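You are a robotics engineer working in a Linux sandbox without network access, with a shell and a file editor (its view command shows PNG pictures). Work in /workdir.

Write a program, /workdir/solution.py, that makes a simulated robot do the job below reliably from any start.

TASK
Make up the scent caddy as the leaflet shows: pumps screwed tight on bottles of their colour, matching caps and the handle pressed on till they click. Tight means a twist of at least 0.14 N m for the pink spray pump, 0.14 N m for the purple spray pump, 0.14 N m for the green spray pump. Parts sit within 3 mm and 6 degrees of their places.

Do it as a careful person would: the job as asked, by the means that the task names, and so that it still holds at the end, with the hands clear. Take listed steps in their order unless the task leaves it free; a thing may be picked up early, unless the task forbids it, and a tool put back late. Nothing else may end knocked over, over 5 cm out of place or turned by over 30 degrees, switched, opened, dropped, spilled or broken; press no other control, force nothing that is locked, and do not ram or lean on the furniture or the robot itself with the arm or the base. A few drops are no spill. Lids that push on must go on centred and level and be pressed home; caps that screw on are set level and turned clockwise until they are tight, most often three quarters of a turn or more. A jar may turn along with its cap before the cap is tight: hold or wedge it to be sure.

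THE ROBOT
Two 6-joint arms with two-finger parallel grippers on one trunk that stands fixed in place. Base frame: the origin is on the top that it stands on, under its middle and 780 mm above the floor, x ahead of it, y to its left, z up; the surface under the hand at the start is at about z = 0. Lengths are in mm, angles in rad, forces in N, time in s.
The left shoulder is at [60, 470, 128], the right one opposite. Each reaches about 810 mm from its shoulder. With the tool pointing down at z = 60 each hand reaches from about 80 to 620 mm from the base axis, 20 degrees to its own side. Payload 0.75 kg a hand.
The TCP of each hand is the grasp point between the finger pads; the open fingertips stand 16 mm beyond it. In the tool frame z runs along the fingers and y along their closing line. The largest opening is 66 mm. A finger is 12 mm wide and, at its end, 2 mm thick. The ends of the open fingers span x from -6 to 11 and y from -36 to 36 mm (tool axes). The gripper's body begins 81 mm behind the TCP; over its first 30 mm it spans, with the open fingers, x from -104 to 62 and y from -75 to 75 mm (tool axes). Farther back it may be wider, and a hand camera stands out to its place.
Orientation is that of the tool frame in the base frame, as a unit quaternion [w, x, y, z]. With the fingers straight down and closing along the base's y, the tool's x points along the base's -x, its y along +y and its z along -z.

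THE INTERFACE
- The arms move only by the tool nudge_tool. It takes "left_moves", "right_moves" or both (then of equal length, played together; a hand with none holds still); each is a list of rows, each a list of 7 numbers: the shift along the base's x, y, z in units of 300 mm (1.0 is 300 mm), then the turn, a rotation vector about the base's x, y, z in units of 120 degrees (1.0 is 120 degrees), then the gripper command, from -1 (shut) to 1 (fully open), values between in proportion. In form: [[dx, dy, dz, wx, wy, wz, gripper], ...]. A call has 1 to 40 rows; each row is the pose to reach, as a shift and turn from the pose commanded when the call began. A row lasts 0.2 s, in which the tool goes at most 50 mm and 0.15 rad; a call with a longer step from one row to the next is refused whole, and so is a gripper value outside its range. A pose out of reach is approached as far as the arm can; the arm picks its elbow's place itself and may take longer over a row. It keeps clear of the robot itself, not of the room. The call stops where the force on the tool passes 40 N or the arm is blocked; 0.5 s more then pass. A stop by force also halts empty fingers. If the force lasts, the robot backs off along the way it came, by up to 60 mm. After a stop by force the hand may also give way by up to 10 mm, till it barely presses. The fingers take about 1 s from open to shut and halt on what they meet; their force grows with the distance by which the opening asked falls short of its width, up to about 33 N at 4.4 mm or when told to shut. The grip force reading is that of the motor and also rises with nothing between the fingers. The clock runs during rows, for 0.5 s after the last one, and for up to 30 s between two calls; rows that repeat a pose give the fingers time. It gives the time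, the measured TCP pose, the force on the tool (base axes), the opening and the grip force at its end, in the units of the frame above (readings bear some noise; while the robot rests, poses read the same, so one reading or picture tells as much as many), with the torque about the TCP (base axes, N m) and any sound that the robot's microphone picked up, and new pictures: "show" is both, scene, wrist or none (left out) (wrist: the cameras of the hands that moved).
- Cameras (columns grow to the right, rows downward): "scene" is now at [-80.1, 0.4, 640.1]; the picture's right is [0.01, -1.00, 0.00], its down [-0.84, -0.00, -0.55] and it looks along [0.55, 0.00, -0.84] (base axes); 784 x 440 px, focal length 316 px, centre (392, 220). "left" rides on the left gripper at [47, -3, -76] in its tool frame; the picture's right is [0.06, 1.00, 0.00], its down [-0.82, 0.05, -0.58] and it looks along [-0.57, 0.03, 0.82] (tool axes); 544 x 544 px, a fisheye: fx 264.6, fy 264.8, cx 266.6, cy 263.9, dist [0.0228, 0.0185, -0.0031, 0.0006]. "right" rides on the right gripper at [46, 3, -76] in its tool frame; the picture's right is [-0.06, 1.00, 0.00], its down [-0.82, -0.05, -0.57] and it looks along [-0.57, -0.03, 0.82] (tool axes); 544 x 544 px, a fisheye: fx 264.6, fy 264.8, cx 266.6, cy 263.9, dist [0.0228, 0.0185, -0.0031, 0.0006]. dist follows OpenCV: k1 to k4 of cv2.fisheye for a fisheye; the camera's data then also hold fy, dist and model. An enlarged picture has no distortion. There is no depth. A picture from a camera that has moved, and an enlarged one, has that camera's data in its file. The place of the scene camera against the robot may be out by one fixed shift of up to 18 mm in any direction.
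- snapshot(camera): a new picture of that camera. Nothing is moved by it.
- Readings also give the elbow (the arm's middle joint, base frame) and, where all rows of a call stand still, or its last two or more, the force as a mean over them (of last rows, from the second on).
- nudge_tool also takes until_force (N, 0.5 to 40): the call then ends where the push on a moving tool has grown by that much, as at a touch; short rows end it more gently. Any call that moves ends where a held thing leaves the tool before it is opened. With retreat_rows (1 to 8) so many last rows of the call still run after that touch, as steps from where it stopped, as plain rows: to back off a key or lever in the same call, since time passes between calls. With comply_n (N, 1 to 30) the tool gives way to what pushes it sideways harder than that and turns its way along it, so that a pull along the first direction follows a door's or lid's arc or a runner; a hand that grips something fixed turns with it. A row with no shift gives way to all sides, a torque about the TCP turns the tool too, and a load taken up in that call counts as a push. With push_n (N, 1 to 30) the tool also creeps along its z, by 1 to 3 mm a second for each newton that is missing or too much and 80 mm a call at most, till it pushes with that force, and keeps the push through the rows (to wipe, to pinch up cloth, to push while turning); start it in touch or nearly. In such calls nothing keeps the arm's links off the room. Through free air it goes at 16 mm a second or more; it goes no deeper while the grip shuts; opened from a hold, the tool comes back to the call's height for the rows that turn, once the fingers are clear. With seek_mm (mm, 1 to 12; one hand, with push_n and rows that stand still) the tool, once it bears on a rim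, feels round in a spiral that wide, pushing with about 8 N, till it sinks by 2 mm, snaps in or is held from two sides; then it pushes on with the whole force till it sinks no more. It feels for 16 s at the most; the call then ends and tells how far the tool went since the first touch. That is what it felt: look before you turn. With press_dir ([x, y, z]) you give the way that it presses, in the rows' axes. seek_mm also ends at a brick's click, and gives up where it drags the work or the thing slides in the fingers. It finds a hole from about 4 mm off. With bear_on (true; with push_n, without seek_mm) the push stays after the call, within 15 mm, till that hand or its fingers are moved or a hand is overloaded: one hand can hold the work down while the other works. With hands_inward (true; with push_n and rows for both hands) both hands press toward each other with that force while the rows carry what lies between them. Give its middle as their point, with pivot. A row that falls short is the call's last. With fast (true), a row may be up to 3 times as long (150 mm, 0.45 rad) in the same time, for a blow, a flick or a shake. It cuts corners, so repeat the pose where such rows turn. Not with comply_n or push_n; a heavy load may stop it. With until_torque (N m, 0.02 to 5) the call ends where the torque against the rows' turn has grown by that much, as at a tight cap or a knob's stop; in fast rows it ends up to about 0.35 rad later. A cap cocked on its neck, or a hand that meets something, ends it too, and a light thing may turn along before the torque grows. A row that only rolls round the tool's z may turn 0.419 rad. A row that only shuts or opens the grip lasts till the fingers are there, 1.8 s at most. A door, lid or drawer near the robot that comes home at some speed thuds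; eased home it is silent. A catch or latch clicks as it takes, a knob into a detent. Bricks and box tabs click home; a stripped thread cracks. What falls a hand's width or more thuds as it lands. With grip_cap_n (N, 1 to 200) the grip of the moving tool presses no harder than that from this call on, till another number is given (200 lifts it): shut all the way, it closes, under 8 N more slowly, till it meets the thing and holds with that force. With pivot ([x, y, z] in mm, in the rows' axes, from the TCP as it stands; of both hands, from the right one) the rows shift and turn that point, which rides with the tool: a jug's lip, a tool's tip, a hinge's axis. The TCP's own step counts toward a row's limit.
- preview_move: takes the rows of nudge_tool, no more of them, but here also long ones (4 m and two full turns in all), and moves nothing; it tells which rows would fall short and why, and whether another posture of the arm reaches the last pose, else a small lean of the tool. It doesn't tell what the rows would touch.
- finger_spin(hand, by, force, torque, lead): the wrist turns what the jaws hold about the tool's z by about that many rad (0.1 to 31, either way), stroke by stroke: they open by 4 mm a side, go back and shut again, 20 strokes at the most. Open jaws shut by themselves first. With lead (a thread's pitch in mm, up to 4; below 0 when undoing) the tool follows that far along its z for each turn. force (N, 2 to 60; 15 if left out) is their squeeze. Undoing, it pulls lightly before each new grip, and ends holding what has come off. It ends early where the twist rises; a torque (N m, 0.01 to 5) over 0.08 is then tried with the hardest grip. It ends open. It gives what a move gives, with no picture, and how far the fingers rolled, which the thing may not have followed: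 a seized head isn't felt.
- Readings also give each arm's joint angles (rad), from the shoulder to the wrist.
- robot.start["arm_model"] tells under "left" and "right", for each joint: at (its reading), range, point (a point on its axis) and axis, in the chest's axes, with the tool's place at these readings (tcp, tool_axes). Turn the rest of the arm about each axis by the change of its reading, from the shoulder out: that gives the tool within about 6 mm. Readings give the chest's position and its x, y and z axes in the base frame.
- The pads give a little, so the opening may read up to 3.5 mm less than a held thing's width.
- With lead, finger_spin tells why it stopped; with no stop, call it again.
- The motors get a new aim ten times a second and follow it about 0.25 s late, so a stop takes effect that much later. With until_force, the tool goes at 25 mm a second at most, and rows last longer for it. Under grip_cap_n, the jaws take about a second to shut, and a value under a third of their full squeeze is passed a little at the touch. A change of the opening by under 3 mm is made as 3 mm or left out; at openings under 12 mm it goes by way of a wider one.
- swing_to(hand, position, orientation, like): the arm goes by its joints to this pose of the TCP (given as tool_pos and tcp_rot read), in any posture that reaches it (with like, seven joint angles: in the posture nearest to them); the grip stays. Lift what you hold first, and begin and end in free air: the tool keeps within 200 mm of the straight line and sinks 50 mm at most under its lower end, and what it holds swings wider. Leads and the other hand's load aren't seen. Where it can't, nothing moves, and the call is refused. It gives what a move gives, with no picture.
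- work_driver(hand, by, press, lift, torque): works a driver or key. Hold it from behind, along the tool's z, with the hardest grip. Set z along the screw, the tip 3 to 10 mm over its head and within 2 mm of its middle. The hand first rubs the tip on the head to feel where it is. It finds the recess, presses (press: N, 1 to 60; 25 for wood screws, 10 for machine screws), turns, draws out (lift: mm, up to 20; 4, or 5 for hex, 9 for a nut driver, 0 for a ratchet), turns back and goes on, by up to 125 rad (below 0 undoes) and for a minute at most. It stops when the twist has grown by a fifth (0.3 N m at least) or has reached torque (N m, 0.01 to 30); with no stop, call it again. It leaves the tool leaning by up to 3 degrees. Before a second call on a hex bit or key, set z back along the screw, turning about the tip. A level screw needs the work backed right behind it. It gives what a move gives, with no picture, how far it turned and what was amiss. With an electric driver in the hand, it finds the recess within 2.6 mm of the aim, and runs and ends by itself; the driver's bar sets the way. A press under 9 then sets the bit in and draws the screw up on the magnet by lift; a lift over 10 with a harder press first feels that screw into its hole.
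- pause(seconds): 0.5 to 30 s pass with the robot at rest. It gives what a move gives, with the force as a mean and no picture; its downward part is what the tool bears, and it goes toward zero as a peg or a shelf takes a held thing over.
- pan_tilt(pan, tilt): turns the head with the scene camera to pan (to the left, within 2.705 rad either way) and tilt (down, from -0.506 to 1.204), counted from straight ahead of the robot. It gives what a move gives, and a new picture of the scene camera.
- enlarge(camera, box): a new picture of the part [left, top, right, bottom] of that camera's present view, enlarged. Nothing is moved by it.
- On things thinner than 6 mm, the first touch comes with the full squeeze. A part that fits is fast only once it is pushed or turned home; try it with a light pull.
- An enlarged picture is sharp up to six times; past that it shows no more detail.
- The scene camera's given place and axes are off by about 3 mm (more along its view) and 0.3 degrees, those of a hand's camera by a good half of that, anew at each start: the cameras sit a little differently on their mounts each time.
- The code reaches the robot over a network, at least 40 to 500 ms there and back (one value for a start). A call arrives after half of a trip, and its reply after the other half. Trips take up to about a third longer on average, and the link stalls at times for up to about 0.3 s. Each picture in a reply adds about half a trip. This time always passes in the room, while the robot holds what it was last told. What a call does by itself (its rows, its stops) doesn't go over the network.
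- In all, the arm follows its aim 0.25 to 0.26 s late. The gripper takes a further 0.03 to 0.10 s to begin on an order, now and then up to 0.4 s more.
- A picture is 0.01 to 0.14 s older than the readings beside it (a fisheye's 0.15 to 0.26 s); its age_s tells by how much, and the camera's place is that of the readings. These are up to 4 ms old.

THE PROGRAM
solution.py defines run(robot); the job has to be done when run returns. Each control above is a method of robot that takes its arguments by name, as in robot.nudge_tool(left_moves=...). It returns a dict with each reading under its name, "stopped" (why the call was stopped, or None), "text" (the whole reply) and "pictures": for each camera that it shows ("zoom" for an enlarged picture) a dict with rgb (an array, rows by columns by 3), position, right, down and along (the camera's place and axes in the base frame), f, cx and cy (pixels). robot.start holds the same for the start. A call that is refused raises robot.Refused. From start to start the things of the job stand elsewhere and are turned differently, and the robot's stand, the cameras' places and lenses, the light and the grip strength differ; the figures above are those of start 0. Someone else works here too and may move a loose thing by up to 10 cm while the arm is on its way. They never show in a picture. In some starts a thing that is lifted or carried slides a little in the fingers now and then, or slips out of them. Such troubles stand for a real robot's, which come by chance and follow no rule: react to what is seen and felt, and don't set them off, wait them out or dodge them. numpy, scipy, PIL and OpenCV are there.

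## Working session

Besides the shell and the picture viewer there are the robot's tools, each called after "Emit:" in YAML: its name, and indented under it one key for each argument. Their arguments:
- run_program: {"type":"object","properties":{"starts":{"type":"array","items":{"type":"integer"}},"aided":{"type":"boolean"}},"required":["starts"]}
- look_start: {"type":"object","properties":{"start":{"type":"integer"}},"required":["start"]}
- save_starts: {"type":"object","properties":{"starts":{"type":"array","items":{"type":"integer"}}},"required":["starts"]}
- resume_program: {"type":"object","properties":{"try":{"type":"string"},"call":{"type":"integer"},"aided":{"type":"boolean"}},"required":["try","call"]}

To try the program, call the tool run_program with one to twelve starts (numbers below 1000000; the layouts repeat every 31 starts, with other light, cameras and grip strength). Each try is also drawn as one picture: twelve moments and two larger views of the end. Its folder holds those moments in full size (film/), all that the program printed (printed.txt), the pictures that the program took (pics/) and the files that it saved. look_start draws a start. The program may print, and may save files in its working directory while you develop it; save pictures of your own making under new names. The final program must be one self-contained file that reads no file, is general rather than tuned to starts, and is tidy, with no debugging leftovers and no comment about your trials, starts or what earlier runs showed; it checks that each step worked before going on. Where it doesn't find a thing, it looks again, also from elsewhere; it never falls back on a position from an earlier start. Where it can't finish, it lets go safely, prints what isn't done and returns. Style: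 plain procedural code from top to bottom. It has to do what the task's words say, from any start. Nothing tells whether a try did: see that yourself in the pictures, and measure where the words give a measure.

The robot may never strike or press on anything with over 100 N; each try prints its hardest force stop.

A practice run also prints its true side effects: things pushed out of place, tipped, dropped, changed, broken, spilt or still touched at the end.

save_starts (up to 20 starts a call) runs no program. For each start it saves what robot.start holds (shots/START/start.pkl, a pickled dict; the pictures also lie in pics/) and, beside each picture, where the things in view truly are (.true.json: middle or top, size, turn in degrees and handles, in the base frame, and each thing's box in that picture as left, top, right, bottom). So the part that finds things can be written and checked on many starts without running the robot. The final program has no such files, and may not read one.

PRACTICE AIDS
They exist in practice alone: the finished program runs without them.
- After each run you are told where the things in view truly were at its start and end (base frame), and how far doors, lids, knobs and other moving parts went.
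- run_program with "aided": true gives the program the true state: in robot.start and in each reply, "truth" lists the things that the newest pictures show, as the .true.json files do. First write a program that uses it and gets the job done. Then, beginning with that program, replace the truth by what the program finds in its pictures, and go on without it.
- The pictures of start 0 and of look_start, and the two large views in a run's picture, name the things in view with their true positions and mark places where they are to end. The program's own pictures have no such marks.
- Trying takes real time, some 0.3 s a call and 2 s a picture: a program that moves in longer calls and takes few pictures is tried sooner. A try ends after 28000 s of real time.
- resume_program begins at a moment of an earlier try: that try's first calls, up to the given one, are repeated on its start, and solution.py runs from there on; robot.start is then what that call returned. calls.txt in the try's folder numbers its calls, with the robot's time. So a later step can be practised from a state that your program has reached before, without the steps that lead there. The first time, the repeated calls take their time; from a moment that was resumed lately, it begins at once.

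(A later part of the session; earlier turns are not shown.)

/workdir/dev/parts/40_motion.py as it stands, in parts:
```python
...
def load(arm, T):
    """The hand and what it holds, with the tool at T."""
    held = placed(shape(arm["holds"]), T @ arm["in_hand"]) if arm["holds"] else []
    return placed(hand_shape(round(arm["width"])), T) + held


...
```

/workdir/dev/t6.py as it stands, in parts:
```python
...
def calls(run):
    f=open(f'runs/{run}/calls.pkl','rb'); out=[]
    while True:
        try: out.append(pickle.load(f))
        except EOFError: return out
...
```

```bash
cd /workdir && cat dev/parts/20_vision.py dev/parts/30_arms.py
```

```text
# ---------------------------------------------------------------- pictures

def camera_pose(picture):
    axes = np.array([picture["right"], picture["down"], picture["along"]], float).T
    return pose(picture["position"], Rotation.from_matrix(axes).as_matrix())


def project(picture, points):
    """Array coordinates of points that are given in the camera's axes."""
    centre = np.array([picture["cx"], picture["cy"]]) - 0.5
    focal = np.array([picture["f"], picture.get("fy", picture["f"])])
    if "dist" not in picture:
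        return centre + focal * points[..., :2] / np.maximum(points[..., 2:], 1e-3)
    r = np.maximum(np.hypot(points[..., 0], points[..., 1]), 1e-9)
    a = np.arctan2(r, points[..., 2])
    bent = a * np.polyval([*picture["dist"][::-1], 1], np.minimum(a, 1.5) ** 2)
    return centre + focal * points[..., :2] * (bent / r)[..., None]


def sight_lines(picture, pixels):
    """Unit vectors in the camera's axes through the given array coordinates."""
    centre = np.array([picture["cx"], picture["cy"]]) - 0.5
    flat = (np.asarray(pixels, float) - centre) / [picture["f"], picture.get("fy", picture["f"])]
    if "dist" not in picture:
        return unit(np.concatenate([flat, np.ones_like(flat[..., :1])], -1))
    bent = a = np.linalg.norm(flat, axis=-1, keepdims=True)
    for _ in range(6):
        a = bent / np.polyval([*picture["dist"][::-1], 1], a ** 2)
    return np.concatenate([unit(flat) * np.sin(a), np.cos(a)], -1)


def in_view(picture, pixels, margin=2):
    height, width = picture["rgb"].shape[:2]
    u, v = pixels[..., 0], pixels[..., 1]
    inside = (u > margin) & (v > margin) & (u < width - 1 - margin) & (v < height - 1 - margin)
    if "dist" in picture:
        inside &= np.hypot(u - picture["cx"], v - picture["cy"]) < 1.06 * picture["f"]
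        inside &= v < picture["cy"] + 0.72 * picture["f"]
    return inside


def sample(image, pixels):
    grid = np.ascontiguousarray(pixels.reshape(len(pixels), -1, 2), np.float32)
    values = cv2.remap(image, grid, None, cv2.INTER_LINEAR, borderMode=cv2.BORDER_REPLICATE)
    return values.reshape(pixels.shape[:-1] + image.shape[2:])


def ramp(values, zero, one):
    return np.clip((values - zero) / (one - zero), 0, 1)


def prepare(picture):
    """Adds hue, saturation and brightness, with the light evened out on the board's wood."""
    rgb = cv2.GaussianBlur(np.asarray(picture["rgb"], np.float32), (0, 0), 0.7)
    hue, sat, val = cv2.split(cv2.cvtColor(rgb, cv2.COLOR_RGB2HSV))
    wood = (abs(hue - 34) < 14) & (sat > 0.25) & (sat < 0.75) & (val > 70)
    if wood.mean() > 0.01:
        rgb = rgb * (WOOD / np.median(rgb[wood], axis=0)).astype(np.float32)
    picture.update(even=rgb, hsv=cv2.split(cv2.cvtColor(rgb, cv2.COLOR_RGB2HSV)), maps={})
    return picture


def likeness(picture, kind):
    """How much each pixel looks like a piece of this kind."""
    if kind not in picture["maps"]:
        hue, sat, val = picture["hsv"]
        if kind in HUES:
            middle, width = HUES[kind]
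            off = abs((hue - middle + 180) % 360 - 180)
            like = ramp(off, width + 7, width - 7) * ramp(sat * val / (val + 10), 0.12, 0.26) * ramp(val, 12, 28)
        elif kind == "wood":
            like = ramp(abs(hue - 33), 16, 8) * ramp(sat, 0.2, 0.35) * ramp(val, 70, 110)
        elif kind == "brown":
            like = ramp(abs(hue - 18), 13, 8) * ramp(sat, 0.25, 0.4) * ramp(val, 25, 45)
        elif kind in ("white", "label", "tube"):
            like = ramp(sat, 0.42, 0.16) * ramp(val, 60, 100)
        elif kind == "grey":
            like = ramp(sat, 0.45, 0.25) * ramp(val, 190, 140)
        else:
            like = -2.5 * np.log(val + 20)
        picture["maps"][kind] = like.astype(np.float32)
    return picture["maps"][kind]


# ---------------------------------------------------------------- fitting shapes to pictures

def first_hits(eye, rays, placed):
    """For each ray from the eye the index of the first piece that it meets, or -1."""
    nearest, which = np.full(len(rays), np.inf), np.full(len(rays), -1)
    for i, (piece, T) in enumerate(placed):
        to_centre = apply(T, piece["centre"]) - eye
        along = rays @ to_centre
        near = np.flatnonzero(to_centre @ to_centre - np.maximum(along, 0) ** 2 < piece["radius"] ** 2)
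        if not len(near) or to_centre @ to_centre < 20 ** 2:
            continue
        faces = piece["faces"]
        height = faces[:, :3] @ apply(inv(T), eye) + faces[:, 3]
        slope = rays[near] @ T[:3, :3] @ faces[:, :3].T
        t = -height / np.where(abs(slope) < 1e-9, 1e-9, slope)
        enter = np.where(slope < 0, t, -np.inf).max(1)
        leave = np.where(slope >= 0, t, np.inf).min(1)
        hit = (enter < leave) & (enter > 0) & (enter < nearest[near])
        nearest[near[hit]], which[near[hit]] = enter[hit], i
    return which


def chain(names, poses):
    """The product of poses, given by name or outright."""
    T = np.eye(4)
    for name in names:
        T = T @ (poses[name] if isinstance(name, str) else name)
    return T


def outline(picture, camera, bodies, poses, spacing):
    """Visible outline points of the bodies, each with its place in the picture and its normal."""
    eye, placed, owner, found = camera[:3, 3], [], [], []
    for b, (pieces, names) in enumerate(bodies.values()):
        T = chain(names, poses)
        local = apply(inv(T), eye)
        for piece in pieces:
            placed.append((piece, T))
            owner.append(b)
            e = piece["edges"]
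            e = e[(e[:, 6:9] @ local + e[:, 9] > 0) != (e[:, 10:13] @ local + e[:, 13] > 0)]
            if piece["kind"] == "hand" or not len(e):
                continue
            length = np.linalg.norm(unit(e[:, :3] - local) - unit(e[:, 3:6] - local), axis=1) * picture["f"]
            ends = np.cumsum(length)
            step = max(spacing * (2.5 if piece["kind"] == "wood" else 1), ends[-1] / 400)
            marks = np.arange(step / 2, ends[-1], step)
            k = np.searchsorted(ends, marks)
            e, share = e[k], ((ends[k] - marks) / length[k])[:, None]
            points = e[:, :3] * share + e[:, 3:6] * (1 - share)
            out = unit(np.cross(e[:, 3:6] - e[:, :3], points - local))
            out *= np.sign(np.sum(out * (points - piece["centre"]), 1, keepdims=True))
            found.append(np.c_[points, apply(T, points), out @ T[:3, :3].T,
                               unit(e[:, 3:6] - e[:, :3]) @ T[:3, :3].T, np.full(len(e), len(placed) - 1)])
    found = np.vstack(found)
    found = found[in_view(picture, project(picture, apply(inv(camera), found[:, 3:6])))]
    rays, out, index = unit(found[:, 3:6] - eye), found[:, 6:9] / picture["f"], found[:, 12].astype(int)
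    kinds = np.array([piece["kind"] for piece, _ in placed] + [""])
    hits = first_hits(eye, unit(np.vstack([rays - out, rays + out, rays + 4 * out, rays - 4 * out])), placed)
    inner, outer, beyond, within = hits.reshape(4, -1)
    kind = kinds[index]
    keep = (inner == index) & (kinds[outer] != kind) & (kinds[beyond] != kind)
    keep &= (kinds[outer] != "hand") & (kinds[beyond] != "hand") & (kinds[within] != "hand")
    keep &= (kind != "wood") | (outer < 0)
    keep &= (kind != "pocket") | (kinds[outer] == "white")
    keep &= (kind != "white") | (kinds[outer] != "pocket")
    found, index = found[keep], index[keep]
    seen = apply(inv(camera), found[:, 3:6])
    pixels = project(picture, seen)
    tangent = unit(project(picture, seen + 0.05 * found[:, 9:12] @ camera[:3, :3]) - pixels)
    normal = tangent[:, ::-1] * [1, -1]
    outward = project(picture, seen + 0.05 * found[:, 6:9] @ camera[:3, :3]) - pixels
    normal *= np.sign(np.sum(normal * outward, 1, keepdims=True))
    return {"local": found[:, :3], "pixels": pixels, "normal": normal, "kind": kinds[index],
            "body": np.array(owner)[index]}


def find_edges(picture, marks, reach):
    """How far out along each normal the piece's colour ends, and how clear that is."""
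    step = max(0.5, reach / 24)
    span = max(3, int(round(2 / step)))
    count = int(reach / step) + span + 1
    offsets = np.arange(-count, count + 1) * step
    lines = marks["pixels"][:, None] + marks["normal"][:, None] * offsets[:, None]
    like = np.zeros(lines.shape[:2], np.float32)
    for kind in set(marks["kind"]):
        like[marks["kind"] == kind] = sample(likeness(picture, kind), lines[marks["kind"] == kind])
    kernel = np.r_[np.ones(span), 0, -np.ones(span)][None] / span
    drop = np.minimum(cv2.filter2D(like, -1, kernel, borderType=cv2.BORDER_REPLICATE), 1)
    colours = sample(picture["even"], lines)
    if reach <= 6:
        contrast = np.linalg.norm(cv2.filter2D(np.log(colours + 20), -1, kernel, borderType=cv2.BORDER_REPLICATE), axis=2)
        drop = np.maximum(drop, np.minimum(contrast, 0.35) * (drop > -0.2))
    drop *= in_view(picture, lines, 1) * (abs(offsets) <= reach)
    best = np.argmax(drop * (1 - 0.4 * abs(offsets) / reach), 1)
    rows = np.arange(len(best))
    offset, clear = offsets[best], ramp(drop[rows, best], 0.15, 0.5)
    if reach <= 6:
        slope = np.sum(np.gradient(colours, axis=1) ** 2, -1)
        for _ in range(3):
            weight = slope ** 1.5 * np.exp(-((offsets - offset[:, None]) / 1.6) ** 2) + 1e-12
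            offset = weight @ offsets / weight.sum(1)
    return offset, clear


def fit(views, bodies, poses, slack, reaches):
    """Moves the poses named in slack till the bodies' outlines lie on the views' edges.

    views: (picture, chain of its camera); bodies: (pieces, chain) by name; slack: for each pose that
    may move its six standard deviations, in mm and degrees. Gives the poses, their covariance and,
    for each body, the number of outline points and the share of them that lie on an edge.
    """
    prior, poses, names = poses, dict(poses), list(slack)
    scale = np.concatenate([np.r_[slack[n][:3], np.radians(slack[n][3:])] for n in names])

    def misfit(trial, matches):
        rest = []
        for (picture, camera), marks in zip(views, matches):
            back = inv(chain(camera, trial))
            T = np.array([back @ chain(links, trial) for _, links in bodies.values()])[marks["body"]]
            seen = np.einsum("nij,nj->ni", T[:, :3, :3], marks["local"]) + T[:, :3, 3]
            rest.append(np.sum((project(picture, seen) - marks["pixels"]) * marks["normal"], 1) - marks["offset"])
        return np.concatenate(rest)

    def moved(step):
        return {**poses, **{n: stepped(poses[n], step[6 * i:6 * i + 6]) for i, n in enumerate(names)}}

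    for reach in reaches:
        matches = []
        for picture, camera in views:
            marks = outline(picture, chain(camera, poses), bodies, poses, 5 if reach > 8 else 3)
            marks["offset"], marks["clear"] = np.zeros((2, len(marks["kind"])))
            if len(marks["kind"]):
                marks["offset"], marks["clear"] = find_edges(picture, marks, reach)
            matches.append(marks)
        clear = np.concatenate([marks["clear"] for marks in matches])
        rest = misfit(poses, matches)
        slopes = np.array([misfit(moved(s * 1e-3), matches) - rest for s in np.diag(scale)]).T * 1e3
        drift = np.concatenate([gap(poses[n], prior[n]) for n in names]) / scale
        step = np.zeros(len(scale))
        for width in np.geomspace(reach, max(0.7, reach / 6), 8):
            weight = clear / (1 + ((rest + slopes @ step) / width) ** 2) ** 2 / max(1.5, reach / 2) ** 2
            weighted = slopes.T * weight
            step = -np.linalg.solve(weighted @ slopes + np.eye(len(scale)), weighted @ rest + drift)
        poses = moved(step * scale)
    good = (abs(rest + slopes @ step) < 1.5) & (clear > 0.3)
    body = np.concatenate([marks["body"] for marks in matches])
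    points = np.bincount(body, minlength=len(bodies))
    spread = np.linalg.inv(weighted @ slopes + np.eye(len(scale))) * np.outer(scale, scale)
    share = np.bincount(body, good, len(bodies)) / np.maximum(points, 1)
    return {"poses": poses, "covariance": spread,
            "points": dict(zip(bodies, points)), "share": dict(zip(bodies, share))}


# ---------------------------------------------------------------- the arms

def new_arm(start, name):
    model = start["arm_model"][name]
    chest = pose(start["chest position"], np.array(start["chest axes"]).T)
    arm = {"name": name, "at": np.array(model["at"])[JOINTS], "range": np.array(model["range"])[JOINTS],
           "points": apply(chest, np.array(model["point"])[JOINTS]),
           "axes": unit(np.array(model["axis"])[JOINTS] @ chest[:3, :3].T),
           "tcp": chest @ pose(model["tcp"], Rotation.from_matrix(np.array(model["tool_axes"]).T).as_matrix()),
           "errors": np.zeros(24), "doubt": np.eye(24), "rest": np.zeros(6), "grip": 1.0, "holds": None}
    take_readings(arm, start)
    arm["sent"] = forward(arm, arm["q"] + trailing(arm, arm["q"])[0])[0]
    arm["mount"] = inv(arm["read"]) @ camera_pose(start["pictures"][name])
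    return arm


def take_readings(arm, reply):
    name = arm["name"]
    arm["read"] = pose(reply[name + "_tool_pos"], Rotation.from_quat(np.roll(reply[name + "_tcp_rot"], -1)).as_matrix())
    arm["q"] = np.array(reply[name + "_joint angles"])[JOINTS]
    arm["width"] = reply[name + "_width"]
    arm["force"] = np.array(reply[name + "_force"])
    arm["moment"] = np.array(reply[name + "_moment"])


def forward(arm, q):
    """The tool's pose at these joint angles, and its Jacobian."""
    T, axes, points = np.eye(4), [], []
    for change, axis, point in zip(q - arm["at"], arm["axes"], arm["points"]):
        axes.append(T[:3, :3] @ axis)
        points.append(apply(T, point))
        T = T @ pose(point, spin(axis * change)) @ pose(-point)
    T = T @ arm["tcp"]
    return T, np.c_[np.cross(axes, T[:3, 3] - np.array(points)), axes].T


def stretch(arm, T):
    """How far from the shoulder the wrist is with the tool at T."""
    return np.linalg.norm(apply(T, -WRIST * Z) - arm["points"][1])


def inverse(arm, T):
    """Joint angles for the pose, with the elbow up and the wrist bent as at the start."""
    axes, (shoulder, elbow, wrist) = arm["axes"], arm["points"][[1, 2, 4]]
    aim, upper, fore = apply(T, -WRIST * Z) - shoulder, elbow - shoulder, wrist - elbow
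    bend = (aim @ aim - upper @ upper - fore @ fore) / (2 * np.linalg.norm(upper) * np.linalg.norm(fore))
    d = np.zeros(6)
    d[0] = angle_about(axes[0], wrist - shoulder, aim)
    d[2] = np.arccos(np.clip(bend, -1, 1)) - angle_about(axes[2], upper, fore)
    d[1] = angle_about(axes[1], upper + spin(axes[2] * d[2]) @ fore, aim @ spin(axes[0] * d[0]))
    R = (spin(axes[0] * d[0]) @ spin(axes[1] * d[1]) @ spin(axes[2] * d[2])).T @ T[:3, :3] @ arm["tcp"][:3, :3].T
    d[3] = angle_about(axes[3], axes[5], R @ axes[5])
    d[4] = angle_about(axes[4], axes[5], R @ axes[5] @ spin(axes[3] * d[3]))
    d[5] = angle_about(axes[5], axes[4], R @ axes[4] @ spin(axes[3] * d[3]) @ spin(axes[4] * d[4]))
    return (arm["at"] + d + np.pi) % (2 * np.pi) - np.pi


def reachable(arm, T):
    if stretch(arm, T) > STRETCH:
        return False
    q = inverse(arm, T)
    return np.all((q > arm["range"][:, 0] + 0.12) & (q < arm["range"][:, 1] - 0.12)) and q[4] > 0.3


def error_terms(arm, q):
    """How the 24 unknowns of an arm move its tool: joint zeros, sag, the stand, the camera's seat."""
    T, J = forward(arm, q)
    stand, seat = np.eye(6), np.kron(np.eye(2), T[:3, :3])
    stand[:3, 3:] = np.cross(np.eye(3), T[:3, 3] - arm["points"][1]).T
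    return np.hstack([J * [0.01, 0.015, 0.015, 0.04, 0.04, 0.06], J * J[2] * 3e-5,
                      stand * [10, 10, 3, 0.004, 0.004, 0.008], seat * SEAT])


def correction(arm, q):
    return error_terms(arm, q)[:, :18] @ arm["errors"][:18] + arm["rest"]


def tool_pose(arm):
    """Where the tool truly is, as far as the pictures have shown."""
    return stepped(arm["read"], correction(arm, arm["q"]))


def eye_seat(arm):
    """The hand camera's pose in the tool's axes."""
    return stepped(np.eye(4), arm["errors"][18:] * SEAT) @ arm["mount"]


def learn(arm, seen, covariance):
    """Takes a tool pose that was measured in a picture into the arm's error model."""
    camera = seen @ eye_seat(arm)
    A, P = error_terms(arm, arm["q"]), arm["doubt"]
    noise = covariance + np.diag([0.4] * 3 + [0.002] * 3) ** 2
    gain = P @ A.T @ np.linalg.inv(A @ P @ A.T + noise)
    arm["errors"] = arm["errors"] + gain @ (gap(camera @ inv(arm["mount"]), arm["read"]) - A @ arm["errors"])
    arm["doubt"] = P - gain @ A @ P + 1e-4 * np.eye(24)
    arm["rest"] = np.zeros(6)
    arm["rest"] = gap(camera @ inv(eye_seat(arm)), arm["read"]) - correction(arm, arm["q"])


def call(job, control, **arguments):
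    reply = getattr(job["robot"], control)(**arguments)
    if "left_tool_pos" in reply:
        for arm in job["arms"].values():
            take_readings(arm, reply)
    return reply


def trailing(arm, q):
    """How far the command has to lie above each joint's angle for its weight, and the play round that."""
    reach = np.linalg.norm((apply(forward(arm, q)[0], -WRIST * Z) - arm["points"][1])[:2])
    return np.array([0, -37e-6 * reach, -0.013, 0, 0, 0]), np.array([5, 0.036 * reach, 8, 4, 5, 5]) * 1e-3


def settle_command(arm, margin):
    """Keeps the pose that is taken as commanded within what the readings allow."""
    sag, play = trailing(arm, arm["q"])
    lag = np.clip(inverse(arm, arm["sent"]) - arm["q"] - sag, -margin * play, margin * play)
    arm["sent"] = forward(arm, arm["q"] + sag + lag)[0]


def nudge(job, arm, commands, **options):
    """Sends the tool through these poses, a row each."""
    rows = [np.r_[step[:3] / 300, np.degrees(step[3:]) / 120, arm["grip"]].tolist()
            for step in (gap(T, arm["sent"]) for T in commands)]
    reply = call(job, "nudge_tool", **{arm["name"] + "_moves": rows}, **options)
    arm["sent"] = commands[-1]
    if "now the measured one" in reply["text"]:
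        arm["sent"] = arm["read"]
    elif reply["stopped"] or "push_n" in options:
        settle_command(arm, 0)
    return reply


def follow(job, arm, path, pace=28.0, **options):
    """Plays a path of true tool poses that begins where the tool is.

    The rows ease in and out, and each joint's command leads by its sag and its friction.
    """
    steps = np.array([gap(b, a) for a, b in zip(path, path[1:])])
    lengths = np.maximum(np.linalg.norm(steps[:, :3], axis=1) / pace, np.linalg.norm(steps[:, 3:], axis=1) / 0.1)
    ends = np.r_[0, np.cumsum(lengths + 1e-6)]
    count = int(ends[-1]) + 3
    speeds = np.minimum(np.minimum(np.arange(count) + 1, count - np.arange(count)), 3.0)
    joints = []
    for mark in np.r_[1e-9, np.cumsum(speeds) / speeds.sum() * ends[-1]]:
        i = min(np.searchsorted(ends, mark), len(steps)) - 1
        T = stepped(path[i], steps[i] * (mark - ends[i]) / (ends[i + 1] - ends[i]))
        joints.append(inverse(arm, stepped(T, -correction(arm, inverse(arm, T)))))
    lag, commands = inverse(arm, arm["sent"]) - joints[0], []
    sag, play = trailing(arm, joints[0])
    lead = np.clip(lag - sag, -play, play)
    excess = lag - sag - lead
    for last, q in zip(joints, joints[1:] + joints[-1:]):
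        sag, play = trailing(arm, q)
        lead = np.clip(lead + np.clip(3 * (q - last), -0.015, 0.015), -play, play)
        commands.append(forward(arm, q + sag + lead + excess)[0])
    return all(not nudge(job, arm, commands[first:first + 28], **options)["stopped"]
               for first in range(0, len(commands), 28))


def move_to(job, arm, target, pace=10.0, **options):
    return follow(job, arm, [tool_pose(arm), target], pace, **options)
```

```bash
cd /workdir && cat dev/parts/40_motion.py dev/parts/50_looking.py dev/parts/60_planning.py
```

```text
# ---------------------------------------------------------------- moving without touching

def placed(pieces, T):
    """Pieces at a pose: their points, face normals, face offsets and bounds."""
    result = []
    for piece in pieces:
        points, normals = apply(T, piece["points"]), piece["faces"][:, :3] @ T[:3, :3].T
        result.append((points, normals, piece["faces"][:, 3] - normals @ T[:3, 3], points.min(0), points.max(0)))
    return result


def obstacles(job, *left_out):
    poses = {**job["poses"], "room": job["poses"]["board"]}
    return [piece for name, T in poses.items() if name not in left_out for piece in placed(shape(name), T)]


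def clearance(moving, fixed, least=25.0):
    """The smallest gap between two lists of placed pieces, counted up to least."""
    low, high = np.array([piece[3:] for piece in fixed]).transpose(1, 0, 2)
    for points, normals, offsets, a, b in moving:
        apart = np.maximum(low - b, a - high).max(1)
        for i in np.flatnonzero(apart < least):
            within = (points @ fixed[i][1].T + fixed[i][2]).max(1).min()
            around = (fixed[i][0] @ normals.T + offsets).max(1).min()
            least = min(least, max(apart[i], min(within, around)))
    return least


def load(arm, T):
    """The hand and what it holds, with the tool at T."""
    held = placed(shape(arm["holds"]), T @ arm["in_hand"]) if arm["holds"] else []
    return placed(hand_shape(round(arm["width"])), T) + held


def topped(arm, T, height):
    """T raised to the height, or as far as the arm reaches."""
    for rise in np.arange(height - T[2, 3], 0, -10):
        if reachable(arm, raised(T, rise)):
            return raised(T, rise)
    return T


def sweep(arm, A, B, count):
    """Poses from A to B along which all joints turn evenly."""
    return [forward(arm, q)[0] for q in np.linspace(inverse(arm, A), inverse(arm, B), count)]


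def rise_by(job, arm, rise):
    here = tool_pose(arm)
    return move_to(job, arm, topped(arm, here, here[2, 3] + rise))


def travel(job, arm, target):
    """Goes up, across at the lowest height that is clear, and down to the target."""
    here, fixed, routes = tool_pose(arm), obstacles(job), []
    for height in range(int(min(here[2, 3], target[2, 3])), 400, 20):
        across = sweep(arm, topped(arm, here, height), topped(arm, target, height), 25)
        routes.append((min(clearance(load(arm, T), fixed) for T in across), -height, across))
        if routes[-1][0] >= 25:
            break
    settle_command(arm, 1.5)
    return follow(job, arm, [here, *max(routes, key=lambda route: route[:2])[2], target])


def hand_axes(yaw, tilt):
    """Fingers down, closing along y at yaw 0; with a tilt above 0 the camera is on the lower side."""
    return turn(Z, yaw) @ turn(Y, -tilt) @ np.diag([-1.0, 1.0, -1.0])


def park(job, arm):
    """Takes the hand to its own side, out of the other arm's way and out of the head's view."""
    target = pose(arm["points"][1] * [1, 0.85, 0] + [170, 0, 320], hand_axes(0, 0))
    if np.linalg.norm(gap(target, tool_pose(arm))[:3]) > 40:
        travel(job, arm, target)


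def set_jaws(job, arm, width, **options):
    """Opens or shuts the fingers to this width in mm."""
    arm["grip"] = float(np.clip(width / OPENING * 2 - 1, -1, 1))
    for _ in range(4):
        before = arm["width"]
        nudge(job, arm, [arm["sent"]] * 4, **options)
        if abs(arm["width"] - width) < 2 or abs(arm["width"] - before) < 0.5:
            break


# ---------------------------------------------------------------- looking

def world(job):
    """All known bodies with their chains of poses, and these poses."""
    bodies = {name: (shape(name), [name]) for name in job["poses"]}
    poses = {**job["poses"], "head": job["head"], "slip": np.eye(4)}
    for side, arm in job["arms"].items():
        poses[side] = tool_pose(arm)
        bodies[side] = (hand_shape(round(arm["width"])), [side])
        if arm["holds"]:
            bodies[arm["holds"]] = (shape(arm["holds"]), [side, "slip", arm["in_hand"]])
    return bodies, poses


def close_up(job, point, width):
    """An enlarged picture of the scene camera, about this many mm wide at the point."""
    picture, seen = job["scene"], apply(inv(job["head"]), point)
    size = np.array(picture["rgb"].shape[1::-1])
    half = size / 2 * np.clip(width * picture["f"] / seen[2] / size[0], 1 / 6, 1)
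    middle = np.clip(project(picture, seen), half, size - half)
    reply = call(job, "enlarge", camera="scene", box=np.r_[middle - half, middle + half].round().tolist())
    return prepare(reply["pictures"]["zoom"])


def look(job, arm, loose=(), spot=None, reaches=(20, 12, 6, 3, 3)):
    """Measures the hand, what it holds and the loose things with the hand's camera.

    With a spot, a close-up of it from the head is a second view. Gives each body's share of outline
    that was found in the pictures.
    """
    side = arm["name"]
    picture = prepare(call(job, "snapshot", camera=side)["pictures"][side])
    arm["read"] = camera_pose(picture) @ inv(arm["mount"])
    bodies, poses = world(job)
    terms = error_terms(arm, arm["q"])
    doubt = np.sqrt(np.diag(terms @ arm["doubt"] @ terms.T))
    views = [(picture, [side, eye_seat(arm)])]
    slack = {side: np.r_[doubt[:3] + 1.5, np.degrees(doubt[3:]) + 0.4], **{name: LOOSE for name in loose}}
    if arm["holds"]:
        slack["slip"] = SLIP
    if spot is not None:
        views.append((close_up(job, spot, 280), ["head"]))
        slack["head"] = [1, 1, 1, 0.05, 0.05, 0.05]
    result = fit(views, bodies, poses, slack, reaches)
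    learn(arm, result["poses"][side], result["covariance"][:6, :6])
    job["poses"].update({name: result["poses"][name] for name in loose})
    if arm["holds"]:
        arm["in_hand"] = result["poses"]["slip"] @ arm["in_hand"]
    return result["share"]


# ---------------------------------------------------------------- choosing a grasp

def grasps(name):
    """Ways to take a thing: the tool's pose in its axes, the width held, and a cost."""
    spots = {"bottle": [((0, 0, 62), yaw, 12, 33.6 if yaw % 180 else 45.8, 0 if yaw % 180 else 2)
                        for yaw in (0, 90, 180, 270)],
             "pump": [((0, 0, 12), 0, 5, 26.6, 0)],
             "cap": [((0, 0, 16), 0, 6, 23.2, 0)],
             "handle": [((0, 0, GRIP), 90, 11, 16, 0), ((0, PEG, 95), 0, 4, 10, 6), ((0, -PEG, 95), 0, 4, 10, 6)]}
    return [(pose(point, hand_axes(yaw, tilt)) @ pose([-2.5, 0, tips - 16]), width,
             cost + (tilt / 45) ** 2 + (tilt < 0))
            for point, yaw, tips, width, cost in spots[kind_of(name)] for tilt in (0, 20, 33, 45, -20, -33, -45)]


def twins(name, T):
    """The poses in which the thing is just the same as at T."""
    step = {"bottle": 360, "handle": 180}.get(kind_of(name), 15)
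    return [T @ pose(rotation=turn(Z, angle)) for angle in range(0, 360, step)]


def strain(arm, T, rise):
    """How awkward it is for the arm to work between T and a height above it."""
    top = raised(T, rise)
    if abs(T[2, 1]) > 0.15 or T[2, 2] > -0.55 or not (reachable(arm, T) and reachable(arm, top)):
        return np.inf
    q = inverse(arm, T)
    return (max(0, stretch(arm, top) - 520) / 45) ** 2 + q[3] ** 2 + 3 * max(0, 0.9 - q[4]) + (q[5] / 2.5) ** 2


def crowding(T, width, fixed):
    """How close the open hand comes to other things on its way down to T."""
    hands = [placed(hand_shape(round(min(width + SPARE, OPENING))), raised(T, rise)) for rise in (0, 20)]
    body = clearance([piece for hand in hands for piece in hand[:-2]], fixed, 18)
    fingers = clearance([piece for hand in hands for piece in hand[-2:]], fixed, 5)
    return np.inf if body < 4 or fingers < 0 else ((18 - body) / 7) ** 2 + ((5 - fingers) / 4) ** 2


def best_twin(arm, name, T, grasp, width, fixed, limit):
    """The cheapest tool pose for this grasp on the thing at T, with its cost, if under the limit."""
    best, rise = (np.inf, None), LIFT[kind_of(name)]
    options = [(strain(arm, twin @ grasp, rise), twin @ grasp) for twin in twins(name, T)]
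    for cost, tool in sorted(options, key=lambda option: option[0]):
        if cost >= min(best[0], limit):
            break
        cost += crowding(tool, width, fixed)
        if cost < best[0]:
            best = (cost, tool)
    return best


def plan_carry(job, name, start, goal, limit=np.inf):
    """The arm and grasp with which the thing is best taken from start to goal, or None."""
    fixed, best = obstacles(job, name), None
    for grasp, width, cost in grasps(name):
        for arm in job["arms"].values():
            taking, tool = best_twin(arm, name, start, grasp, width, fixed, limit - cost)
            if cost + taking >= limit:
                continue
            setting, end = best_twin(arm, name, goal, grasp, width, fixed, limit - cost - taking)
            if cost + taking + setting < limit:
                limit, hold = cost + taking + setting, inv(start) @ tool
                best = {"cost": limit, "arm": arm, "hold": hold, "width": width, "goal": end @ inv(hold)}
    return best
```

```bash
cd /workdir && cat dev/xc.py dev/x3.py dev/hooks.py dev/common.py dev/build.sh dev/lg
```

```text
NAMES={"bottle":"scent bottle","pump":"spray pump","cap":"dust cap"}
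def from_truth(robot):
    s=robot.start; job={'robot':robot,'arms':{h:new_arm(s,h) for h in('left','right')},'poses':{}}
    DEV['job']=job
    T={t['name']:t for t in s['truth']}; h=T['white bottle holder']['centre']; P=job['poses']; P['board']=pose([h[0],h[1],0])
    for c in HUES:
        for n,dz in(('bottle',9),('pump',85),('cap',None)):
            t=T[f'{c} {NAMES[n]}']
            if not t['tilt']: P[f'{c} {n}']=pose([*t['centre'][:2],dz or t['foot_top_z'][0]])
    P['handle']=pose([*T['grey carrying handle']['centre'][:2],9])
    job['scene']=prepare(s['pictures']['scene']); job['head']=camera_pose(job['scene'])
    for arm in job['arms'].values():
        look(job,arm,reaches=(40,30,20,12,6,3,3)); park(job,arm)
    job['scene']=prepare(call(job,'pan_tilt',pan=0,tilt=.95)['pictures']['scene']); job['head']=camera_pose(job['scene'])
    for v in ([(job['scene'],['head'])],None):
        v=v or [(close_up(job,apply(P['board'],[10,y,30]),450),['head']) for y in(-200,200)]
        b,p=world(job); job['head']=fit(v,b,p,{'head':[10,10,10,.4,.4,.4]},[12,6,3,3])['poses']['head']; report()
    return job
def tr(name):
    c,n=(name.split()+[0])[:2]
    t=DEV['truth'].get(f'{c} {NAMES[n]}' if n else 'grey carrying handle'); log('   TRUTH',{k:v for k,v in t.items() if k not in('box','size')})

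def take(job,name,goal):
    P=job['poses']; pl=plan_carry(job,name,P[name],goal); arm=pl['arm']; G=pl['hold']
    log('PLAN',name,arm['name'],pl['cost'])
    for other in job['arms'].values():
        if other is not arm: park(job,other)
    set_jaws(job,arm,pl['width']+SPARE)
    travel(job,arm,raised(P[name]@G,65))
    for rise in (40,18,0):
        look(job,arm,[name]); log('   err',sg(gap(P[name]@G,tool_pose(arm))))
        move_to(job,arm,raised(P[name]@G,rise))
    look(job,arm,[name]); log('   err',sg(gap(P[name]@G,tool_pose(arm))))
    set_jaws(job,arm,0,grip_cap_n=15 if 'cap' in name else 200)
    arm['holds']=name; arm['in_hand']=inv(tool_pose(arm))@P.pop(name)
    rise_by(job,arm,85 if 'pump' in name else 40); look(job,arm)
    return arm,pl
def put(job,arm,goal,rises,up=60):
    name=arm['holds']
    travel(job,arm,raised(goal@inv(arm['in_hand']),rises[0]))
    for rise in rises[1:]:
        look(job,arm,spot=goal[:3,3]+Z*up); log('   err',sg(gap(goal,tool_pose(arm)@arm['in_hand']))); tr(name)
        move_to(job,arm,raised(goal@inv(arm['in_hand']),rise))
    look(job,arm,spot=goal[:3,3]+Z*up); log('   err',sg(gap(goal,tool_pose(arm)@arm['in_hand']))); tr(name)
def release(job,arm,width,up=60):
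    name=arm['holds']; P=job['poses']
    P[name]=tool_pose(arm)@arm['in_hand']; set_jaws(job,arm,width+SPARE); arm['holds']=None
    rise_by(job,arm,60); look(job,arm,[name],spot=P[name][:3,3]+Z*up); tr(name)
def bottles(job):
    for c in ('green','purple','pink'):
        goal=job['poses']['board']@pose([0,POCKETS[c],13])
        arm,pl=take(job,c+' bottle',goal); put(job,arm,pl['goal'],(70,45,32,18,0,-3)); release(job,arm,pl['width'])
def over(job,name):
    P=job['poses']; T=P[name]; P[name]=pose(T[:3,3])
    best=min(((strain(a,t@pose([0,0,12],hand_axes(0,0))@pose([0,0,-8]),45),a['name'],t.tolist()) for a in job['arms'].values() for t in twins(name,P[name])))
    arm=job['arms'][best[1]]; H=np.array(best[2])@pose([0,0,12],hand_axes(0,0))@pose([0,0,-8]); G=inv(P[name])@H
    log('SCREW',best[:2])
    for a in job['arms'].values():
        if a is not arm: park(job,a)
    set_jaws(job,arm,42)
    travel(job,arm,raised(H,50))
    for rise in (30,18,8,0):
        look(job,arm,[name],spot=T[:3,3]); log('   err',sg(gap(P[name]@G,tool_pose(arm))))
        move_to(job,arm,raised(P[name]@G,rise))
    look(job,arm,[name],spot=T[:3,3]); log('   err',sg(gap(P[name]@G,tool_pose(arm)))); tr(name)
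    return arm
def roll(job,arm,a,n,dz=0,**k):
    S=arm['sent']; r=nudge(job,arm,[S@pose([0,0,dz*t],turn(Z,np.degrees(a*t))) for t in np.r_[np.linspace(0,1,n+1)[1:],1,1]],**k)
    log(f"   ROLL {a:.2f} q6={arm['q'][5]:.3f} lag6={inverse(arm,arm['sent'])[5]-arm['q'][5]:.3f} M={arm['moment']@arm['read'][:3,2]:.3f} tilt={180-lean(tool_pose(arm)):.1f}")
    return r
def screw(job,name):
    arm=over(job,name); sign=1 if arm['name']=='right' else -1; T=job['poses'][name]
    def twist():
        v=[]
        for i in range(4): call(job,'pause',seconds=.5); v.append(-arm['moment']@arm['read'][:3,2])
        log('   twist',np.array(v)*100); return np.mean(v)
    free=None
    for stroke in range(5):
        roll(job,arm,-2.7-sign*arm['q'][5],15)
        if free is None:
            roll(job,arm,.1,2); free=twist()
        set_jaws(job,arm,0,grip_cap_n=200)
        r=roll(job,arm,2.7-sign*arm['q'][5],36,2.6,until_torque=0.17); t=twist()-free
        while r['stopped'] and t<.24 and sign*arm['q'][5]<2.8:
            roll(job,arm,.1,2); t=twist()-free
        set_jaws(job,arm,42)
        if t>=.24: break
    job['poses'][name]=raised(T,-8)
    rise_by(job,arm,50); look(job,arm,[name],spot=T[:3,3]); tr(name)
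def run(robot):
    job=from_truth(robot); P=job['poses']
    DEV['save']=False; bottles(job)
    for c in ('pink','purple','green'):
        name=c+' pump'
        arm,pl=take(job,name,P[c+' bottle']@pose([0,0,90]))
        put(job,arm,pl['goal'],(110,92,82,76,65,40,15,5,-2),25); release(job,arm,pl['width'],10)
        screw(job,name)
    DEV['save']=True
    for c in ('pink','purple','green',''):
        name=c+' cap' if c else 'handle'
        arm,pl=take(job,name,P[c+' pump']@pose([0,0,18]) if c else P['board']@pose([0,0,39]))
        put(job,arm,pl['goal'],(50,35,27,22,14,7,2) if c else (45,30,22,17,12,6,2),15 if c else 30)
        for f in (5,10,15,20,25):
            r=nudge(job,arm,[arm['sent']]*10,push_n=f,press_dir=[0,0,-1]); look(job,arm,spot=pl['goal'][:3,3]+Z*15); log('   err',sg(gap(pl['goal'],tool_pose(arm)@arm['in_hand']))); tr(name)
            if 'click' in r['text']: break
        release(job,arm,pl['width'],10)
    for arm in job['arms'].values(): park(job,arm)
    close_up(job,P['board'][:3,3]+Z*100,300)
    print('\n'*3000)


# ================================================================ development hooks
import os, pickle, time, json
np.set_printoptions(suppress=True, linewidth=220, precision=1)
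DEV = {"n": 0, "log": open("log.txt", "w"), "truth": {}, "lags": open("lags.pkl", "wb"), "calls": open("calls.pkl", "wb"), "job": None, "save": True, "t": 0.0}
def log(*a):
    print(f"[{DEV['n']:3d}]", *a, file=DEV["log"], flush=True)
def sg(g): return np.r_[g[:3], np.degrees(g[3:])]
_call = call
def call(job, control, **arguments):
    DEV["job"] = job
    reply = _call(job, control, **arguments)
    DEV["n"] += 1
    DEV["t"] = reply.get("time", DEV["t"])
    for t in reply.get("truth", []) or []:
        DEV["truth"][t["name"]] = t
    pickle.dump((control, arguments, {k: v for k, v in reply.items() if k not in ("pictures", "truth")}), DEV["calls"]); DEV["calls"].flush()
    extra = {k: v for k, v in reply.items() if k not in ("text", "pictures", "truth", "time", "chest position", "chest axes", "head pan, tilt") and not k.startswith(("left", "right")) and v is not None}
    if control not in ("snapshot", "enlarge"):
        side = "left" if "left_moves" in arguments or arguments.get("hand") == "left" else "right"
        arm = job["arms"][side]
        opts = {k: v for k, v in arguments.items() if not k.endswith("_moves")}
        rows = arguments.get(side + "_moves")
        cmd = np.array(rows[-1][:6]) * [300, 300, 300, 120, 120, 120] if rows else ""
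        log(f"t={DEV['t']:.0f}", control, side, cmd, opts or "", "->", tool_pose(arm)[:3, 3], "F", arm["force"], "w", arm["width"], extra or "")
        if control != "nudge_tool" or opts.get("push_n") or reply.get("stopped"):
            log("      text:", " | ".join(l for l in reply["text"].split("\n") if not l.startswith(("left", "right", "chest", "head pan", "time:", "truth"))) [:600])
    return reply
_nudge = nudge
def nudge(job, arm, commands, **options):
    reply = _nudge(job, arm, commands, **options)
    pickle.dump(("lag", arm["name"], inverse(arm, arm["sent"]), arm["q"], [inverse(arm, T) for T in commands[-6:]], arm["holds"]), DEV["lags"]); DEV["lags"].flush()
    return reply
_fit = fit
def draw(pic, cam, bodies, poses, k=1, reach=4):
    im = cv2.resize(np.ascontiguousarray(np.asarray(pic['rgb'])[..., ::-1]), None, fx=k, fy=k, interpolation=cv2.INTER_CUBIC)
    m = outline(pic, chain(cam, poses), bodies, poses, 4)
    if not len(m['kind']): return im
    off, cl = find_edges(pic, m, reach)
    for p, o, c in zip(m['pixels'], off, cl):
        col = (0, 0, 255) if c < .3 else (255, 255, 0) if abs(o) < 1 else (0, 255, 255)
        q = (p + .5) * k - .5
        cv2.circle(im, (int(q[0] * 16), int(q[1] * 16)), 12, col, -1, cv2.LINE_AA, 4)
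    return im
def fit(views, bodies, poses, slack, reaches):
    result = _fit(views, bodies, poses, slack, reaches)
    DEV["last"] = (views, bodies, poses, slack, reaches, result)
    return result
def report(tag=""):
    views, bodies, poses, slack, reaches, result = DEV["last"]
    log("  fit", tag, " ".join(f"{n}:{sg(gap(result['poses'][n], poses[n]))}" for n in slack),
        " ".join(f"{n}={result['share'][n]:.2f}/{result['points'][n]}" for n in bodies if n in slack or n == "board" or "slip" in [l for l in bodies[n][1] if isinstance(l, str)]))
    if DEV["save"]:
        ims = [draw(p, c, bodies, result["poses"]) for p, c in views]
        h = max(i.shape[0] for i in ims)
        cv2.imwrite(f"fit_{DEV['n']:03d}.jpg", np.hstack([np.pad(i, ((0, h - i.shape[0]), (0, 0), (0, 0))) for i in ims]), [1, 88])
        pickle.dump(([({k: v for k, v in p.items() if k not in ("even", "hsv", "maps", "rgb")} | {"png": cv2.imencode(".png", np.asarray(p["rgb"]))[1]}, c) for p, c in views],
                     {n: (round(DEV["job"]["arms"][n]["width"]) if n in ("left", "right") else n, b[1]) for n, b in bodies.items()}, poses, slack, reaches), open(f"fit_{DEV['n']:03d}.pkl", "wb"))
_look = look
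def look(job, arm, *a, **k):
    r = _look(job, arm, *a, **k)
    report()
    return r
import glob,pickle,json,time,sys,os
import numpy as np,cv2
np.set_printoptions(suppress=True,linewidth=200,precision=2)
src=''.join(open(f).read() for f in sorted(glob.glob('/workdir/dev/parts/[0-8]*.py')))
exec(compile(src,'parts','exec'),globals())
def loadpic(path):
    p=json.load(open(path[:-4]+'.json')); p['rgb']=cv2.imread(path)[...,::-1].copy()
    if 'dist' in p: p['dist']=np.array(p['dist'])
    return p
def draw(pic,cam,bodies,poses,k=1,reach=4):
    im=cv2.resize(np.ascontiguousarray(pic['rgb'][...,::-1]),None,fx=k,fy=k,interpolation=cv2.INTER_CUBIC)
    m=outline(pic,chain(cam,poses),bodies,poses,3)
    if not len(m['kind']): return im
    off,cl=find_edges(pic,m,reach)
    for p,o,c in zip(m['pixels'],off,cl):
        col=(0,0,255) if c<.3 else (255,255,0) if abs(o)<1 else (0,255,255)
        q=(p+.5)*k-.5
        cv2.circle(im,(int(q[0]*16),int(q[1]*16)),14,col,-1,cv2.LINE_AA,4)
    return im
def truth(s):
    T={}
    for c in ['scene','left','right']:
        for t in json.load(open(f'/workdir/shots/{s}/pics/000_{c}.true.json'))['things']: T[t['name']]=t
    return T
def true_bodies(s):
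    T=truth(s); h=T['white bottle holder']['centre']; B=[(BOARD,['board'])]; P={'board':pose([h[0],h[1],0])}
    for c in HUES:
        for n,nm,f,dz in(('bottle','scent bottle',bottle_shape,9),('pump','spray pump',pump_shape,85),('cap','dust cap',cap_shape,None)):
            t=T[f'{c} {nm}']
            if t['tilt']: continue
            P[c+n]=pose([*t['centre'][:2],dz or t['foot_top_z'][0]]);B.append((f(c),[c+n]))
    P['handle']=pose([*T['grey carrying handle']['centre'][:2],9]);B.append((handle_shape(),['handle']))
    return B,P
BOARD=board_shape()
def quatT(r,h):
    q=r[h+'_tcp_rot']; return pose(r[h+'_tool_pos'],Rotation.from_quat([q[1],q[2],q[3],q[0]]).as_matrix())
def sg(g): return np.r_[g[:3],np.degrees(g[3:])]
#!/bin/bash
# usage: build.sh -> final;  build.sh dev -> final + hooks;  build.sh test-file -> parts + hooks + test
cd /workdir
if [ "$1" = dev ]; then cat dev/parts/[0-9]*.py dev/hooks.py > solution.py
elif [ -n "$1" ]; then cat dev/parts/[0-9]*.py dev/hooks.py "$@" > solution.py; else cat dev/parts/[0-9]*.py > solution.py; fi
python3 -c "import ast;ast.parse(open('solution.py').read())"
#!/bin/bash
# usage: lg RUN from to [width]
sed -n "/$2/,/$3/p" /workdir/runs/$1/log.txt | sed "s/'name': '[a-z ]*', //; s/right=0.00\/0//; s/left=0.00\/0//; s/head:\[[^]]*\]//; s/nudge_tool //; s/  */ /g; s/'centre': //; s/'foot_top_z': //; s/\.0,/,/g; s/\.0\]/]/g" | cut -c1-${4:-260}
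```

```bash
cd /workdir && cat > /tmp/a.py <<'E'
import pickle,re,collections
f=open('runs/016_start0/calls.pkl','rb');C=[]
while True:
    try: C.append(pickle.load(f))
    except EOFError: break
print(len(C))
cnt=collections.Counter(); keys=collections.Counter()
for i,(c,a,r) in enumerate(C):
    for k in r: keys[k]+=1
    for l in r['text'].split('\n'):
        if re.search('click|sound|snap|heard|thud',l,re.I): print(i+1,c,{k:v for k,v in a.items() if 'moves' not in k},l[:200])
        cnt[re.sub(r'[-\d.]+','#',l)[:90]]+=1
print(keys)
for k,v in cnt.most_common(60): 
    if not k.startswith(('left','right','truth')): print(v,k)
i=[i for i,(c,a,r) in enumerate(C) if 'push_n' in a][0]
print(C[i][2]['text'][:1500])
E
python3 /tmp/a.py; grep -n -i "click\|sound" runs/016_start0/calls.txt | head; ls runs/016_start0 | head -20
```

```text
657
533 nudge_tool {'push_n': 10, 'press_dir': [0, 0, -1]} heard: snap
Counter({'stopped': 657, 'text': 657, 'time': 360, 'left_tool_pos': 360, 'left_tcp_rot': 360, 'left_force': 360, 'left_moment': 360, 'left_width': 360, 'left_gripper_force': 360, 'left_joint angles': 360, 'left_elbow': 360, 'right_tool_pos': 360, 'right_tcp_rot': 360, 'right_force': 360, 'right_moment': 360, 'right_width': 360, 'right_gripper_force': 360, 'right_joint angles': 360, 'right_elbow': 360, 'chest position': 360, 'chest axes': 360, 'head pan, tilt': 360, 'left_mean force': 198, 'right_mean force': 198, "right joints allow a turn about the tool's z of": 184, 'taken': 173, "left joints allow a turn about the tool's z of": 103, '5.79 times; it has an f, cx and cy of its own': 46, '6.03 times; it has an f, cx and cy of its own': 30, '5.76 times; it has an f, cx and cy of its own': 18, '5.95 times; it has an f, cx and cy of its own': 12, '5.98 times; it has an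 f, cx and cy of its own': 10, '5.89 times; it has an f, cx and cy of its own': 2, 'stopped in row 20 (right hand)': 2, '4.08 times; it has an f, cx and cy of its own': 1, '4.07 times; it has an f, cx and cy of its own': 1, 'stopped in row 19 (left hand)': 1, 'stopped in row 3 (right hand)': 1, '5.87 times; it has an f, cx and cy of its own': 1, '5.85 times; it has an f, cx and cy of its own': 1, 'heard': 1, '5.81 times; it has an f, cx and cy of its own': 1, 'right hand out of reach, approached as far as the arm can': 1, '5.60 times; it has an f, cx and cy of its own': 1})
360 time: #
360 chest position: [#, #, #]
360 chest axes: [[#, #, #], [#, #, #], [#, #, #]]
360 head pan, tilt: [#, #]
173 taken
124 # times; it has an f, cx and cy of its own
2 stopped in row # (right hand): the torque grew by the amount asked; the commanded pose is 
1 stopped in row # (left hand): the torque grew by the amount asked; the commanded pose is n
1 stopped in row # (right hand): the held thing left the tool; the commanded pose is now the
1 heard: snap
time: 762.2
left_tool_pos: [227.4, 397.2, 333.1]
left_tcp_rot: [0.016, 0.035, 0.999, -0.005]
left_force: [-0.3, -0.4, -1.0]
left_mean force: [-0.04, -0.36, -0.18]
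left_moment: [0.02, -0.04, 0.01]
left_width: 41.8
left_gripper_force: 0.0
left_joint angles: [0.414, -0.532, 0.0, 1.707, -0.003, 1.934, 0.342]
left_elbow: [-32.0, 511.1, 417.0]
right_tool_pos: [334.0, 46.1, 138.7]
right_tcp_rot: [0.189, -0.485, 0.849, 0.09]
right_force: [-0.1, -0.8, 6.2]
right_mean force: [1.8, 2.4, 5.99]
right_moment: [0.04, -0.03, 0.06]
right_width: 23.4
right_gripper_force: 12.2
right_joint angles: [1.101, 0.539, 0.0, 1.145, -0.066, 1.04, 0.087]
right_elbow: [153.0, -287.0, 355.0]
right joints allow a turn about the tool's z of: [2.967, -3.142]
chest position: [-0.3, 0.0, 127.8]
chest axes: [[1.0, 0.0, 0.0001], [0.0, 1.0, 0.0], [-0.0001, 0.0, 1.0]]
head pan, tilt: [-0.002, 0.951]
calls.pkl
calls.txt
film
film.png
fit_001.jpg
fit_001.pkl
fit_003.jpg
fit_003.pkl
fit_005.jpg
fit_005.pkl
fit_007.jpg
fit_007.pkl
fit_445.jpg
fit_445.pkl
fit_447.jpg
fit_447.pkl
fit_449.jpg
fit_449.pkl
fit_451.jpg
fit_451.pkl
```

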